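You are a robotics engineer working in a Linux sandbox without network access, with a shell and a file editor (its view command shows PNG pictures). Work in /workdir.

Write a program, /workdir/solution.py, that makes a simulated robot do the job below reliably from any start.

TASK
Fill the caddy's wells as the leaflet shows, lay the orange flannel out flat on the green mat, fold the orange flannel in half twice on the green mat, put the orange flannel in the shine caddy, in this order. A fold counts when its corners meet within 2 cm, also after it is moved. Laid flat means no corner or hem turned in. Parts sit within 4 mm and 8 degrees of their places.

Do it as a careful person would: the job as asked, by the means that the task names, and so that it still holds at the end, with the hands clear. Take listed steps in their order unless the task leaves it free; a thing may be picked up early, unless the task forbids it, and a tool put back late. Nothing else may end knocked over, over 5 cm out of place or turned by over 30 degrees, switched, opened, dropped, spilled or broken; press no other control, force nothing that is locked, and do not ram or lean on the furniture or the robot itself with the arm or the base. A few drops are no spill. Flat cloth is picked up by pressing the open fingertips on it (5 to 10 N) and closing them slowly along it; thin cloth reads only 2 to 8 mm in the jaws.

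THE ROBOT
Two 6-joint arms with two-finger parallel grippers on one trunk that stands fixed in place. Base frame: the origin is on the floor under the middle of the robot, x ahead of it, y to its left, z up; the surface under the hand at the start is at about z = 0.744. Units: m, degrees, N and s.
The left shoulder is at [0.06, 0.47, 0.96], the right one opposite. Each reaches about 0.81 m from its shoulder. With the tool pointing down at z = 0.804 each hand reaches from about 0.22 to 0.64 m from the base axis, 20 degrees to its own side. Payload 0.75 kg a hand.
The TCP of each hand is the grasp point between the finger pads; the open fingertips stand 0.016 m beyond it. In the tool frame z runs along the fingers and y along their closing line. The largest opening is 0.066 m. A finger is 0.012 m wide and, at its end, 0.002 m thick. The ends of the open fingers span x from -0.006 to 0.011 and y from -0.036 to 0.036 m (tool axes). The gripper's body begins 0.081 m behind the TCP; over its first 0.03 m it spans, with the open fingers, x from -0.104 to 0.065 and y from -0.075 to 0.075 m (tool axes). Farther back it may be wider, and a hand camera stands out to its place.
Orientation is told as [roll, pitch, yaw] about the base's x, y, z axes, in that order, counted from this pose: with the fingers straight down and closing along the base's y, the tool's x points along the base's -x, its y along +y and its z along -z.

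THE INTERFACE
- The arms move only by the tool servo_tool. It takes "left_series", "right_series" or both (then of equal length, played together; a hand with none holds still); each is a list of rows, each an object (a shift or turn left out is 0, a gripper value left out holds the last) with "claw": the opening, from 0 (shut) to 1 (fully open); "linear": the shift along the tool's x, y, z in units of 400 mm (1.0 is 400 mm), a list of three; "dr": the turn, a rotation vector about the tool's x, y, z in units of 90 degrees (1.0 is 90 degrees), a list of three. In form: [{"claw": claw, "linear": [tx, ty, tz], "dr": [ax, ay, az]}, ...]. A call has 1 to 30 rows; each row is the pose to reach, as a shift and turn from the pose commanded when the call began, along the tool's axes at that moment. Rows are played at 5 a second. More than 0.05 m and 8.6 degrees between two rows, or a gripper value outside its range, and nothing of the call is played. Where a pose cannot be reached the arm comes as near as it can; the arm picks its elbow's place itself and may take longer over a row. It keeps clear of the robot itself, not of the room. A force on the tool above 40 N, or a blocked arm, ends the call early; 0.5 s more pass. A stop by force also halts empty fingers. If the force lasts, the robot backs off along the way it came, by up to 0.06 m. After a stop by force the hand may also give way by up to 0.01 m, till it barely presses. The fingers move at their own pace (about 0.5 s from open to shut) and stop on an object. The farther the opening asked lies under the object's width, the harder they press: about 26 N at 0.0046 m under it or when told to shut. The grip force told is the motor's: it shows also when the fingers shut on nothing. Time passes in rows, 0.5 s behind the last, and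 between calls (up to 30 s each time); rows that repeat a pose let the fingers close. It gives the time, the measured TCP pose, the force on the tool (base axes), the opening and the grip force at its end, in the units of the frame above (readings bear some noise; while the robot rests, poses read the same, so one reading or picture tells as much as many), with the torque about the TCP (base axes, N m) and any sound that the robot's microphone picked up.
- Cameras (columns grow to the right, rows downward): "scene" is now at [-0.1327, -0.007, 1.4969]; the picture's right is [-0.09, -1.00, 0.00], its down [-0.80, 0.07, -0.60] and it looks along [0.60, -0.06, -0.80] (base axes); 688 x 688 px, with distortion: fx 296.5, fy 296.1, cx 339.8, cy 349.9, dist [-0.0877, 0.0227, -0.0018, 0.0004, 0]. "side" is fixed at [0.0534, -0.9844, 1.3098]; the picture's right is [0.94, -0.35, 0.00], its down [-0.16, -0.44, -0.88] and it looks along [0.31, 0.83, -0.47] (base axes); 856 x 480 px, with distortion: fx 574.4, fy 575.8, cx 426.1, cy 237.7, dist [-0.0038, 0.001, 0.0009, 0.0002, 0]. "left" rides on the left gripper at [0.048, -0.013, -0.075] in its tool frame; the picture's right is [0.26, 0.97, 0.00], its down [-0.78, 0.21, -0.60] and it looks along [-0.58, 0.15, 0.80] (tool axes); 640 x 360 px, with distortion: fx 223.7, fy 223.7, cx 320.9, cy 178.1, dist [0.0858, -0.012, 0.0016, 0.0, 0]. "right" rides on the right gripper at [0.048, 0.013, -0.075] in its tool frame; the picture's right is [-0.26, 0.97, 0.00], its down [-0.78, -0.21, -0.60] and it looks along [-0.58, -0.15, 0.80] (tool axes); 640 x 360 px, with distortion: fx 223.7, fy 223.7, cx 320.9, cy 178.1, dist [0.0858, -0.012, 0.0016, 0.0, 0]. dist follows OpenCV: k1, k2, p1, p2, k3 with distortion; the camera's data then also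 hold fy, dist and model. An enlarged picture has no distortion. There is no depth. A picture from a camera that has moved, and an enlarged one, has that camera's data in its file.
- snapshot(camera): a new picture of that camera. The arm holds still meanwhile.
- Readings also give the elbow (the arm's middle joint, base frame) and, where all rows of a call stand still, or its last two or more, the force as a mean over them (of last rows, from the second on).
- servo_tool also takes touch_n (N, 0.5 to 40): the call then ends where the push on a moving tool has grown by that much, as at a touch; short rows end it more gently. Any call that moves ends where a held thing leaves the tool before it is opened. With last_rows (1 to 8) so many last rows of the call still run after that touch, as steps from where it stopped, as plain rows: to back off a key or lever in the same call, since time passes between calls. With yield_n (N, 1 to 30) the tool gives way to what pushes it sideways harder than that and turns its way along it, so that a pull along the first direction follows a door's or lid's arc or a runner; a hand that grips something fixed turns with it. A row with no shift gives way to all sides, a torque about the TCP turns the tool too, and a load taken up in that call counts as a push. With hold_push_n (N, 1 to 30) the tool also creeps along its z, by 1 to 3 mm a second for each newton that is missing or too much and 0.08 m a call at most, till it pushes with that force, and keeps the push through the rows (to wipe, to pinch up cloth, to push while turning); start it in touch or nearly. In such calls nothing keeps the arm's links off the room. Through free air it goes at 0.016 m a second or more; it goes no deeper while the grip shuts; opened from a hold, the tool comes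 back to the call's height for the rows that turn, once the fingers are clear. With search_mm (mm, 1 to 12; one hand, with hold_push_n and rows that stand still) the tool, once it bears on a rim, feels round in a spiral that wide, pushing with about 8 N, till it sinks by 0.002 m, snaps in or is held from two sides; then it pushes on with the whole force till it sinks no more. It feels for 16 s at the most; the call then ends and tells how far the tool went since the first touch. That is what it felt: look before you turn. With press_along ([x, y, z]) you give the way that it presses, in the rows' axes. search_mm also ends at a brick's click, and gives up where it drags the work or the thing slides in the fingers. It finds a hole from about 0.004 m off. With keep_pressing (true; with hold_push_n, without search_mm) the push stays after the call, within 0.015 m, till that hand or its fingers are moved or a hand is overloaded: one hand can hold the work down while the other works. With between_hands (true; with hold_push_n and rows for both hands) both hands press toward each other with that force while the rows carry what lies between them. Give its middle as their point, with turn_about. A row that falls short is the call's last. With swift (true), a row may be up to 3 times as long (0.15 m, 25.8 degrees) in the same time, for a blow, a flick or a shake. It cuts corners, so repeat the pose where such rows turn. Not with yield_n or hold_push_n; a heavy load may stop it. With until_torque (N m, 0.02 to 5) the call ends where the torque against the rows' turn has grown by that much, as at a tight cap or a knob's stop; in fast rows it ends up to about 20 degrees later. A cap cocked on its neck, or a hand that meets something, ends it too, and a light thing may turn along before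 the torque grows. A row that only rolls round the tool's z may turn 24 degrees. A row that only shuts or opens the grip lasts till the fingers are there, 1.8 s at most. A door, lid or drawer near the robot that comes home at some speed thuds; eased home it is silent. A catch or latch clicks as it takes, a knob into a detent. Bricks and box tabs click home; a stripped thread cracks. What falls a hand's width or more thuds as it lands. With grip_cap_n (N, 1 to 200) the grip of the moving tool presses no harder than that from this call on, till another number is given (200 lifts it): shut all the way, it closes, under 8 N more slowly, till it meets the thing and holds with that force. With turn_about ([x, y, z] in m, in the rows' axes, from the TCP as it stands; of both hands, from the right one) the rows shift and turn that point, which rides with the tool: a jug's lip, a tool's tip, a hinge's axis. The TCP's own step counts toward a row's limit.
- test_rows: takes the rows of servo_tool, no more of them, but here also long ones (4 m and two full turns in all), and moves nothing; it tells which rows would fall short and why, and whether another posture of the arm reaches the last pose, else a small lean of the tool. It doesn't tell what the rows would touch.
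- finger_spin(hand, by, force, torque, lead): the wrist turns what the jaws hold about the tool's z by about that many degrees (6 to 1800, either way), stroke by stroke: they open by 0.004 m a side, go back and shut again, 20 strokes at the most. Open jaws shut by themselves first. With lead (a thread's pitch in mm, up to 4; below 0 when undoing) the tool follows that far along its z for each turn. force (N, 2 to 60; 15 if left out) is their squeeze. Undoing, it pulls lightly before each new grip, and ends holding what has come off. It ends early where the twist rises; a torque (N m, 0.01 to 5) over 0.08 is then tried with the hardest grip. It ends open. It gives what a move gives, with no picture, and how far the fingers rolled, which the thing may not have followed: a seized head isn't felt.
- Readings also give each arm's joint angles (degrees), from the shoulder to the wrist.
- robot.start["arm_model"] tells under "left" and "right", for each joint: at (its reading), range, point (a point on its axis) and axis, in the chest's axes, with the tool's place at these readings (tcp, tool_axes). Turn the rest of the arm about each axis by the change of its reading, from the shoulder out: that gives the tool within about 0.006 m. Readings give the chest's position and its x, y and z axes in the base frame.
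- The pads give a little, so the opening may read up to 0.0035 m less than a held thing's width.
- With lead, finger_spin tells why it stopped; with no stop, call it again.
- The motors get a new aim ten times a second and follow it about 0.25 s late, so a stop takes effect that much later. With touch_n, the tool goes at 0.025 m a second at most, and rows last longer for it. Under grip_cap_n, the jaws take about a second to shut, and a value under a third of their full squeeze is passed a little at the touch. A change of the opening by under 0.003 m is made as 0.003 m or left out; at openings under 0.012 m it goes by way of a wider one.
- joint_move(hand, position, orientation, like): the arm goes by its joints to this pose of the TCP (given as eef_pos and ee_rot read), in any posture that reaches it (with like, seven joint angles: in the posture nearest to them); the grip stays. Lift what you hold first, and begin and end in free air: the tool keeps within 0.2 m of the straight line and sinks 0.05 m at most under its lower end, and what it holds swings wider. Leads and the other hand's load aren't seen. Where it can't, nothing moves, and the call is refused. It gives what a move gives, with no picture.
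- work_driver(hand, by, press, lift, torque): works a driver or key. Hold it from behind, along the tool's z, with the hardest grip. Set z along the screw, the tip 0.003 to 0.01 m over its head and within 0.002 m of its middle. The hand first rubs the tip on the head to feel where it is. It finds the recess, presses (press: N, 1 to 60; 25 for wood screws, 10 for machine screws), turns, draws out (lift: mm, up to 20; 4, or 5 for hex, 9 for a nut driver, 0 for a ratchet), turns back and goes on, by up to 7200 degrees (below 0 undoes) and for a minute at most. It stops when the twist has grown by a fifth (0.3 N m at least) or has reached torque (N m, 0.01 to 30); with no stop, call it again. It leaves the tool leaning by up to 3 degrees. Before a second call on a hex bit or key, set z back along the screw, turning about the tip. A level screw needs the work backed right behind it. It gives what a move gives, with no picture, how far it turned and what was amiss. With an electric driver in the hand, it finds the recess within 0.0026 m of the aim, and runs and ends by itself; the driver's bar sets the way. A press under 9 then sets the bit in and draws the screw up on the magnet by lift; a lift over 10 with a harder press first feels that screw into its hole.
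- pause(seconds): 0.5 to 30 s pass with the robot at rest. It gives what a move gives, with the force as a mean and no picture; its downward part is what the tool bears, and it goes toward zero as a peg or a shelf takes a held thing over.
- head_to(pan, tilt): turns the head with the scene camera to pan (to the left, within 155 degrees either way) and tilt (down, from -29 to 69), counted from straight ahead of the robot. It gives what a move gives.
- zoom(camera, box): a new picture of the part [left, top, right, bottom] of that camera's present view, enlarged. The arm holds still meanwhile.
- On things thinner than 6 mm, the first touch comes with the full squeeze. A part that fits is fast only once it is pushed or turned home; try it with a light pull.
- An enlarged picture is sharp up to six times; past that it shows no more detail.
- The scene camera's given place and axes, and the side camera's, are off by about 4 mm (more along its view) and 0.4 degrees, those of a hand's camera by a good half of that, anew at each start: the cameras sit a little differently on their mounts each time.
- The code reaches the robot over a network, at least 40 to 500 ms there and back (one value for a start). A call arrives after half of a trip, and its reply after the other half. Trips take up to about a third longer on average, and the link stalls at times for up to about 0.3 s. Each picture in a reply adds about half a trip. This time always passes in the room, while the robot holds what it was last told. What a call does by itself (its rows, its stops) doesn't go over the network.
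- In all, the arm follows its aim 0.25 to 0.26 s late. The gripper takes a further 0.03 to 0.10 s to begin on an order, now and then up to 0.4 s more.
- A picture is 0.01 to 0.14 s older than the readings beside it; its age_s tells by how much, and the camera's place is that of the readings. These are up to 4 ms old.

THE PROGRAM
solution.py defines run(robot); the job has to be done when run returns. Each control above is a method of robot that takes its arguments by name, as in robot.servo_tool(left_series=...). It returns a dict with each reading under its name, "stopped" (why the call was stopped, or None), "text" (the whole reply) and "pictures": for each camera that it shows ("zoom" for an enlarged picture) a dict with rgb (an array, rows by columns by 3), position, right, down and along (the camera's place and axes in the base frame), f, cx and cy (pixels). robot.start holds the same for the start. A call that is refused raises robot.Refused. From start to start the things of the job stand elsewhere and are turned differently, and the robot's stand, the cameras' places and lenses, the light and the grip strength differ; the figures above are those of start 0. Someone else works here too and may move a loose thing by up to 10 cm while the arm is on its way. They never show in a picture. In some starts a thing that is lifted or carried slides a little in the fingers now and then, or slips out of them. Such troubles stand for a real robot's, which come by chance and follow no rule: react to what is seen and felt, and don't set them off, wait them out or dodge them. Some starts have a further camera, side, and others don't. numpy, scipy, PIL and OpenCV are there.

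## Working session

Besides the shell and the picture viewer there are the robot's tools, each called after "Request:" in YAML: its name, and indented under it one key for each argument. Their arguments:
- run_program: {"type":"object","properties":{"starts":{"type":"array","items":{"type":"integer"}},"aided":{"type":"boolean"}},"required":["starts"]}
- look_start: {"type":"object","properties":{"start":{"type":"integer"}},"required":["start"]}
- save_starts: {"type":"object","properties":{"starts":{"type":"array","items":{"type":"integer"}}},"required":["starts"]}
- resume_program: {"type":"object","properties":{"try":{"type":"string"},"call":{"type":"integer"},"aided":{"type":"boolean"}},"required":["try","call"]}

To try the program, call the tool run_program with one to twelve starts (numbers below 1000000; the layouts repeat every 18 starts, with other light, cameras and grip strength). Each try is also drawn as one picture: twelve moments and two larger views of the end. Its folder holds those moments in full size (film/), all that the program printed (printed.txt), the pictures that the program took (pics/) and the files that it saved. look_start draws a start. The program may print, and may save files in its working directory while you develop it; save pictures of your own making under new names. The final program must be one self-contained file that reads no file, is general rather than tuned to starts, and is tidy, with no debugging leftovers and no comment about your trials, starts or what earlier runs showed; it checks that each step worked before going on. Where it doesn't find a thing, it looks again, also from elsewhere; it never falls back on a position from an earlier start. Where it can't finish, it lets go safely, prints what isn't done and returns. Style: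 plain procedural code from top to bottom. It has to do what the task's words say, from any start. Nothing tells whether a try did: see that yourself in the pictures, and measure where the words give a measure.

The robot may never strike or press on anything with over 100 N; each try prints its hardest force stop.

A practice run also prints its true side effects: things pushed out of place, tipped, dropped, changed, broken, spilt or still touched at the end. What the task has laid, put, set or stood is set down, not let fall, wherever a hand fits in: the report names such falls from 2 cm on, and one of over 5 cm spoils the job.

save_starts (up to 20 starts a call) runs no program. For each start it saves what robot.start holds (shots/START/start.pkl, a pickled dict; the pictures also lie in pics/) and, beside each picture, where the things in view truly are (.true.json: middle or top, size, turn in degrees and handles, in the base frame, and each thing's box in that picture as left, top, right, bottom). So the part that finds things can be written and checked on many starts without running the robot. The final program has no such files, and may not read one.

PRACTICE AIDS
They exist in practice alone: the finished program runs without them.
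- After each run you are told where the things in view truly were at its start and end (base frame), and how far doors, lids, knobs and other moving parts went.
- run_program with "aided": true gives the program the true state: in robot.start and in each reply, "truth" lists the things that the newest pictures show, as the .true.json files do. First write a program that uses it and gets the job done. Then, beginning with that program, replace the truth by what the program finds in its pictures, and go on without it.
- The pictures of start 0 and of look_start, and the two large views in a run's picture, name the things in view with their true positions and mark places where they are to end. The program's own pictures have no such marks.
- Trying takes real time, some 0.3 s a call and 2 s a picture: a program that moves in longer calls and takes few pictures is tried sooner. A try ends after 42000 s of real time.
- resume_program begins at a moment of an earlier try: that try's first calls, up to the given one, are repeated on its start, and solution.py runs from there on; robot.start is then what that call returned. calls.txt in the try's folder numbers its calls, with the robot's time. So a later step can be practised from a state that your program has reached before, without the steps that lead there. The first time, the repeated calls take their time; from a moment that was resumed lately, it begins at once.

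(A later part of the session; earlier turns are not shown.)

```bash
cd /workdir && ls dev && wc -l dev/[1-9][0-9]_*.py
```

```text
10_core.py
20_survey.py
25_hands.py
30_parts.py
35_flannel.py
40_cloth.py
50_flatten.py
60_fold.py
_cache.py
_state.py
_v.py
base0.py
both.sh
build.sh
cache.py
corners.py
crops.py
dbg.py
e1.py
e10.py
e11.py
e12.py
e13.py
e14.py
e15.py
e16.py
e17.py
e18.py
e2.py
e3.py
e4.py
e5.py
e6.py
e7.py
e8.py
e9.py
ex.py
lg.sh
load.py
mont.py
obs1.pkl
old_cloth.py
old_parts.py
peeks.py
resume.py
seq.py
shape.py
sim.py
t1.py
t10.py
t11.py
t12.py
t13.py
t14.py
t15.py
t16.py
t17.py
t18.py
t19.py
t2.py
t20.py
t21.py
t22.py
t23.py
t24.py
t25.py
t3.py
t4.py
t5.py
t6.py
t7.py
t8.py
t9.py
tips.py
util.py
  438 dev/10_core.py
  368 dev/20_survey.py
  120 dev/25_hands.py
  398 dev/30_parts.py
  127 dev/35_flannel.py
   76 dev/40_cloth.py
  121 dev/50_flatten.py
   92 dev/60_fold.py
 1740 total
```

```bash
cd /workdir && cat dev/10_*.py dev/15_*.py 2>/dev/null | head -500
```

```text
"""Fills the shine caddy, lays the flannel flat, folds it twice and puts it in the caddy."""
import itertools
import math

import cv2
import numpy as np
from scipy.ndimage import gaussian_filter1d, maximum_filter1d
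from scipy.optimize import least_squares
from scipy.spatial.transform import Rotation

# ---------------------------------------------------------------- the robot

HANDS = ("left", "right")
SIDE = {"left": 1.0, "right": -1.0}
SHOULDER = {hand: np.array([0.06, 0.47 * SIDE[hand], 0.96]) for hand in HANDS}
UPPER_ARM, FOREARM, WRIST_TO_TCP = 0.3058, 0.300, 0.1997
TIP = 0.016  # the fingertips beyond the TCP
FULL_OPENING = 0.066
JOINT_LOW = np.radians([-170, -85, 14, -150, 12, -165])
JOINT_HIGH = np.radians([170, 79.5, 160, 150, 120, 165])
JOINT_FRICTION = np.array([0.0031, 0.0139, 0.0120, 0.0032, 0.0041, 0.0071])  # rad of command lost to friction
JOINT_SOFTNESS = np.array([0.0, 0.029, 0.030, 0.045, 0.045, 0.056])  # rad of sag per unit of gravity load
PLATFORM_X, PLATFORM_Z = 0.18, 0.83  # front edge and top of the robot's stand
UP = np.array([0.0, 0.0, 1.0])
FINGERS_DOWN = np.diag([-1.0, 1.0, -1.0])

# What the program knows: the robot, its last readings, its calibration and the places of things.
state = {}


class Trouble(Exception):
    """A step could not be done."""


# ---------------------------------------------------------------- geometry

def unit(v):
    return v / max(np.linalg.norm(v), 1e-12)


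def turn(vector):
    return Rotation.from_rotvec(vector).as_matrix()


def turn_between(start, end):
    """The rotation vector, in base axes, that takes one set of axes to another."""
    return Rotation.from_matrix(end @ start.T).as_rotvec()


def at_height(point, z):
    return np.array([point[0], point[1], z])


def heading(angle):
    return np.array([math.cos(angle), math.sin(angle), 0.0])


def bearing(vector):
    return math.atan2(vector[1], vector[0])


def wrapped(angle, period=2 * math.pi):
    return (angle + period / 2) % period - period / 2


def from_frame(frame, points):
    """Base coordinates of points given in a level frame (x, y, yaw)."""
    return np.asarray(points, float) @ turn(UP * frame[2]).T + [frame[0], frame[1], 0.0]


def to_frame(frame, points):
    return (np.asarray(points, float) - [frame[0], frame[1], 0.0]) @ turn(UP * frame[2])


# ---------------------------------------------------------------- kinematics

def joints_of(hand, position, axes):
    """The six joint angles that give a TCP pose, with the elbow up."""
    reach = position - WRIST_TO_TCP * axes[:, 2] - SHOULDER[hand]
    out, length = unit(at_height(reach, 0.0)), np.linalg.norm(reach)
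    across = np.array([-out[1], out[0], 0.0])
    cosine = (UPPER_ARM ** 2 + length ** 2 - FOREARM ** 2) / (2 * UPPER_ARM * length)
    rise = math.atan2(reach[2], reach @ out) + math.acos(min(cosine, 1.0))
    forearm = unit(reach - UPPER_ARM * (math.cos(rise) * out + math.sin(rise) * UP))
    hinge = unit(np.cross(forearm, axes[:, 2]))
    return np.array([
        bearing(out), math.pi / 2 - rise, rise - math.atan2(forearm[2], forearm @ out),
        math.atan2(np.cross(across, hinge) @ forearm, across @ hinge),
        math.acos(np.clip(forearm @ axes[:, 2], -1, 1)),
        math.atan2(np.cross(hinge, axes[:, 1]) @ axes[:, 2], hinge @ axes[:, 1])])


def arm_shape(hand, q):
    """Elbow, wrist, wrist hinge axis and tool axes for six joint angles."""
    out = heading(q[0])
    across = np.array([-out[1], out[0], 0.0])
    elbow = SHOULDER[hand] + UPPER_ARM * (math.sin(q[1]) * out + math.cos(q[1]) * UP)
    forearm = math.sin(q[1] + q[2]) * out + math.cos(q[1] + q[2]) * UP
    hinge = math.cos(q[3]) * across + math.sin(q[3]) * np.cross(forearm, across)
    z = math.cos(q[4]) * forearm + math.sin(q[4]) * np.cross(hinge, forearm)
    y = math.cos(q[5]) * hinge + math.sin(q[5]) * np.cross(z, hinge)
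    return elbow, elbow + FOREARM * forearm, hinge, np.array([np.cross(y, z), y, z]).T


def pose_of(hand, q):
    _, wrist, _, axes = arm_shape(hand, q)
    return wrist + WRIST_TO_TCP * axes[:, 2], axes


def gravity_load(hand, q):
    """The pull of the arm's weight on each joint, as a lever length."""
    elbow, wrist, hinge, axes = arm_shape(hand, q)
    tcp = wrist + WRIST_TO_TCP * axes[:, 2]
    out, shoulder = heading(q[0]), SHOULDER[hand]
    hand_moment = np.cross(tcp - wrist - 0.04 * axes[:, 0], -UP)
    return np.array([0.0, (elbow + tcp - 2 * shoulder) @ out, (0.7 * wrist + 0.3 * tcp - elbow) @ out,
                     hand_moment @ unit(wrist - elbow), hand_moment @ hinge, hand_moment @ axes[:, 2]])


def joint_error(hand, q, errors):
    """How far the joints truly stand beyond their readings."""
    load = gravity_load(hand, q)
    return errors[:6] + errors[6:12] * load + errors[12:18] * np.tanh(load / 0.01)


def true_pose(hand, q, errors):
    position, axes = pose_of(hand, q + joint_error(hand, q, errors))
    return position + errors[18:21] + axes @ errors[21:24], axes


def readings_for(hand, position, axes):
    """The joint readings at which the tool truly has this pose."""
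    errors = state["errors"][hand]
    q = joints_of(hand, position - errors[18:21] - axes @ errors[21:24], axes)
    return q - joint_error(hand, q - errors[:6], errors)


def within_reach(hand, position, axes):
    q = readings_for(hand, position, axes)
    return bool(np.all(q > JOINT_LOW) and np.all(q < JOINT_HIGH))


def tool_axes(facing, lean=np.zeros(3)):
    """Fingers down with the camera looking along a bearing, then the tips swung toward lean (rad)."""
    return turn(np.cross(lean, UP)) @ turn(UP * facing) @ FINGERS_DOWN


def attitude(axes):
    """The facing and the lean of these tool axes."""
    lean = math.acos(min(-axes[2, 2], 1.0)) * unit(at_height(axes[:, 2], 0.0))
    return bearing(turn(np.cross(UP, lean)) @ -axes[:, 0]), lean


def outward(hand, position):
    return unit(at_height(position - SHOULDER[hand], 0.0))


# ---------------------------------------------------------------- moving

def command(name, **arguments):
    reply = getattr(state["robot"], name)(**arguments)
    if "left_eef_pos" in reply:
        state["readings"] = reply
    return reply


def read_pose(hand):
    readings = state["readings"]
    axes = Rotation.from_euler("xyz", readings[hand + "_ee_rot"], degrees=True).as_matrix() @ FINGERS_DOWN
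    return np.array(readings[hand + "_eef_pos"]), axes


def read_joints(hand):
    return joints_of(hand, *read_pose(hand))


def hand_pose(hand):
    """Where the tool truly is."""
    return true_pose(hand, read_joints(hand), state["errors"][hand])


def opening(hand):
    return state["readings"][hand + "_grip_width"]


def motor_aim(hand, q, going):
    """The pose to command so that the soft joints, going this way, come to rest at readings q."""
    return pose_of(hand, q - JOINT_SOFTNESS * gravity_load(hand, q) + JOINT_FRICTION * going + state["trim"][hand])


def play(aims, claws=None, **options):
    """Plays lists of commanded poses, for one hand or both, in one call."""
    series = {}
    for hand, poses in aims.items():
        origin, frame = state["aim"][hand]
        rows = [{"linear": (frame.T @ (position - origin) / 0.4).tolist(),
                 "dr": (frame.T @ turn_between(frame, axes) / (math.pi / 2)).tolist()} for position, axes in poses]
        for row, claw in zip(rows, (claws or {}).get(hand, [])):
            row["claw"] = float(np.clip(claw, 0.0, 1.0))
        series[hand + "_series"] = rows
    reply = command("servo_tool", **series, **options)
    for hand, poses in aims.items():
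        state["aim"][hand] = poses[-1]
        if reply["stopped"] or hand + " hand out of reach" in reply["text"]:
            take_stock(hand)
    return reply


def take_stock(hand):
    """Takes the pose that the readings tell as the goal, after a call that ended at a place of its own."""
    state["goal"][hand] = hand_pose(hand)
    state["going"][hand] = np.zeros(6)
    state["aim"][hand] = motor_aim(hand, read_joints(hand), 0.0)


def blend(hand, start, end, share, swing):
    """A pose between two others: on the straight line, or swinging round the shoulder.

    The wrist rolls the way that its range allows, which is not always the shorter one."""
    first, last = start[0] - SHOULDER[hand], end[0] - SHOULDER[hand]
    angle = wrapped(bearing(last) - bearing(first))
    (facing, lean), (end_facing, end_lean) = attitude(start[1]), attitude(end[1])
    roll = wrapped(end_facing - bearing(last)) - wrapped(facing - bearing(first))
    swung, whole = turn(UP * angle * share * swing), turn(-UP * angle * swing)
    return (SHOULDER[hand] + swung @ (first + share * (whole @ last - first)),
            tool_axes(facing + share * (angle + roll), swung @ (lean + share * (whole @ end_lean - lean))))


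def follow(paths, step=0.03, swing=False, jaws=None, **options):
    """Takes the hands together through lists of true poses, at most step metres a row.

    With jaws, their opening changes evenly to that width on the way."""
    aims = {hand: [] for hand in paths}
    for leg in range(len(next(iter(paths.values())))):
        ends = {hand: (state["goal"][hand], path[leg]) for hand, path in paths.items()}
        count = 1
        for hand, (start, end) in ends.items():
            middle = blend(hand, start, end, 0.5, swing)
            for a, b in ((start, middle), (middle, end)):
                count = max(count, math.ceil(2 * np.linalg.norm(b[0] - a[0]) / step - 1e-6),
                            math.ceil(2 * np.linalg.norm(turn_between(a[1], b[1])) / 0.11))
        for hand, (start, end) in ends.items():
            last = readings_for(hand, *start)
            for row in range(1, count + 1):
                q = readings_for(hand, *blend(hand, start, end, row / count, swing))
                state["going"][hand] = np.clip(state["going"][hand] + (q - last) / 0.002, -1, 1)
                aims[hand].append(motor_aim(hand, q, state["going"][hand]))
                last = q
            state["goal"][hand] = end
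    aims = short_rows(aims)
    rows = len(next(iter(aims.values())))
    claws = {} if jaws is None else {hand: claw_ramp(hand, jaws, rows) for hand in aims}
    for first in range(0, rows, 30):
        reply = play({hand: poses[first:first + 30] for hand, poses in aims.items()},
                     {hand: ramp[first:first + 30] for hand, ramp in claws.items()}, **options)
        if reply["stopped"]:
            break
    return reply


def claw_ramp(hand, width, rows):
    return np.linspace(opening(hand), width, rows + 1)[1:] / FULL_OPENING


def short_rows(aims):
    """Splits the rows that would be too long to be played."""
    split = {hand: [] for hand in aims}
    for row in range(len(next(iter(aims.values())))):
        ends = {hand: (poses[row - 1] if row else state["aim"][hand], poses[row]) for hand, poses in aims.items()}
        count = math.ceil(max(max(np.linalg.norm(b[0] - a[0]) / 0.049, np.linalg.norm(turn_between(a[1], b[1])) / 0.147,
                                  1.0) for a, b in ends.values()))
        for hand, (start, end) in ends.items():
            split[hand] += [blend(hand, start, end, (k + 1) / count, False) for k in range(count)]
    return split


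def move(hand, position, axes=None, **options):
    return follow({hand: [(position, state["goal"][hand][1] if axes is None else axes)]}, **options)


def settle(hands, tolerance=0.001, tries=4):
    """Nudges the joints until the hands rest at their goals."""
    for _ in range(tries):
        aims = {}
        for hand in hands:
            if np.linalg.norm(hand_pose(hand)[0] - state["goal"][hand][0]) > tolerance:
                wanted = readings_for(hand, *state["goal"][hand])
                miss = wanted - read_joints(hand)
                miss[np.abs(miss) < 0.0006] = 0.0
                reverse = miss * state["going"][hand] < 0
                state["trim"][hand] = np.clip(state["trim"][hand] + np.where(reverse, 0.5, 1.0) * miss, -0.04, 0.04)
                state["going"][hand] = np.where(miss != 0, np.sign(miss) * np.where(reverse, 0.7, 1.0),
                                                state["going"][hand])
                aims[hand] = [motor_aim(hand, wanted, state["going"][hand])]
        if not aims:
            break
        play(short_rows(aims))


def set_jaws(widths, rows=1, **options):
    """Opens or closes the jaws of some hands to the given widths, over so many rows."""
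    claws = {hand: claw_ramp(hand, width, rows) for hand, width in widths.items()}
    return play({hand: [state["aim"][hand]] * rows for hand in widths}, claws, **options)


def reset_aim(hand):
    """Commands the present goal outright, so that the commanded pose is known again. Only in free air."""
    state["trim"][hand] = np.zeros(6)
    position, axes = motor_aim(hand, readings_for(hand, *state["goal"][hand]), state["going"][hand])
    angles = Rotation.from_matrix(axes @ FINGERS_DOWN).as_euler("xyz", degrees=True)
    try:
        command("joint_move", hand=hand, position=position.tolist(), orientation=angles.tolist(),
                like=state["readings"][hand + "_joint angles"])
        state["aim"][hand] = (position, axes)
    except state["robot"].Refused:
        take_stock(hand)


def park(hands):
    """Lifts the hands and swings them aside, out of the scene camera's view of the bench."""
    paths = {}
    for hand in hands:
        position, axes = state["goal"][hand]
        out = outward(hand, position)
        span = min((position - SHOULDER[hand]) @ out, 0.4)
        facing = math.radians(35) * SIDE[hand]
        rest = at_height(SHOULDER[hand] + 0.27 * heading(facing), 1.06)
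        if np.linalg.norm(position - rest) > 0.08:
            paths[hand] = [(at_height(SHOULDER[hand] + span * out, 1.0), tool_axes(bearing(out))),
                           (rest, tool_axes(facing))]
    if paths:
        follow(paths, step=0.04, swing=True)


# ---------------------------------------------------------------- cameras

def camera_axes(view):
    return np.array([view["right"], view["down"], view["along"]]).T


def placed(view, position, axes):
    return dict(view, position=position, right=axes[:, 0], down=axes[:, 1], along=axes[:, 2])


def project(view, points):
    local = (np.asarray(points, float) - view["position"]) @ camera_axes(view)
    depth = np.maximum(local[..., 2], 1e-3)
    x, y = np.clip(local[..., 0] / depth, -2, 2), np.clip(local[..., 1] / depth, -2, 2)
    k1, k2, p1, p2, k3 = view.get("dist", np.zeros(5))
    r2 = x * x + y * y
    scale = 1 + r2 * (k1 + r2 * (k2 + r2 * k3))
    u = x * scale + 2 * p1 * x * y + p2 * (r2 + 2 * x * x)
    v = y * scale + p1 * (r2 + 2 * y * y) + 2 * p2 * x * y
    return np.stack([view["f"] * u + view["cx"], view.get("fy", view["f"]) * v + view["cy"]], -1)


def sight_lines(view, pixels):
    matrix = np.array([[view["f"], 0, view["cx"]], [0, view.get("fy", view["f"]), view["cy"]], [0, 0, 1]])
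    flat = cv2.undistortPoints(np.array(pixels, float).reshape(-1, 1, 2), matrix,
                               np.array(view.get("dist", np.zeros(5)), float))[:, 0]
    return np.c_[flat, np.ones(len(flat))] @ camera_axes(view).T


def on_level(view, pixels, z):
    """Where the lines of sight through pixels meet a level plane."""
    lines = sight_lines(view, pixels)
    return view["position"] + lines * ((z - view["position"][2]) / lines[:, 2])[:, None]


def sample(image, pixels):
    """Values of a picture at pixels; zero outside it."""
    shape = pixels.shape[:-1]
    flat = pixels.reshape(-1, 2).astype(np.float32)
    grid = np.resize(flat, (-(-max(len(flat), 1) // 1024), 1024, 2))
    values = cv2.remap(image, grid, None, cv2.INTER_LINEAR)
    return values.reshape((-1,) + image.shape[2:])[:len(flat)].reshape(shape + image.shape[2:])


def level_grid(low, high, cell, z):
    xs, ys = np.meshgrid(np.arange(low[0], high[0], cell), np.arange(low[1], high[1], cell), indexing="ij")
    return np.stack([xs, ys, np.full_like(xs, z)], -1)


def corrected_scene(view, errors):
    return placed(view, view["position"] + errors[:3], turn(errors[3:6]) @ camera_axes(view))


def scene_view():
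    view = command("snapshot", camera="scene")["pictures"]["scene"]
    state["lens"] = view
    return corrected_scene(view, state["scene errors"])


def scene_zoom(points):
    """An enlarged picture from the scene camera that holds these points."""
    pixels = project(corrected_scene(state["lens"], state["scene errors"]), points)
    size = np.array(state["lens"]["rgb"].shape[1::-1], float)
    half = min(max(np.ptp(pixels, axis=0).max() / 2, size[0] / 12), size.min() / 2)
    middle = np.clip((pixels.min(0) + pixels.max(0)) / 2, half, size - half)
    view = command("zoom", camera="scene", box=np.r_[middle - half, middle + half].tolist())["pictures"]["zoom"]
    return corrected_scene(view, state["scene errors"])


def corrected_hand(view, errors):
    position, axes = true_pose(view["hand"], view["joints"], errors)
    mount, mount_axes = state["mount"][view["hand"]]
    mount, mount_axes = mount + errors[24:27], turn(errors[27:30]) @ mount_axes
    return dict(placed(view, position + axes @ mount, axes @ mount_axes), mount=(mount, mount_axes),
                tool=(position, axes))


def in_tool_frame(view):
    return placed(view, *view["mount"])


def hand_view(hand, box=None):
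    """A picture from a hand's camera, or an enlarged part of it."""
    if box is None:
        view = command("snapshot", camera=hand)["pictures"][hand]
    else:
        view = command("zoom", camera=hand, box=[float(v) for v in box])["pictures"]["zoom"]
    mount, mount_axes = state["mount"][hand]
    axes = Rotation.from_matrix(camera_axes(view) @ mount_axes.T).as_matrix()
    view = dict(view, hand=hand, opening=opening(hand), joints=joints_of(hand, view["position"] - axes @ mount, axes))
    return corrected_hand(view, state["errors"][hand])


def begin(robot):
    state.update(robot=robot, readings=robot.start, lens=robot.start["pictures"]["scene"], goal={}, going={}, aim={},
                 mount={}, errors={hand: np.zeros(30) for hand in HANDS}, trim={hand: np.zeros(6) for hand in HANDS})
    state["scene errors"] = np.zeros(6)
    for hand in HANDS:
        view, (position, axes) = robot.start["pictures"][hand], read_pose(hand)
        state["mount"][hand] = (axes.T @ (view["position"] - position),
                                Rotation.from_matrix(axes.T @ camera_axes(view)).as_matrix())
        take_stock(hand)
        reset_aim(hand)
```

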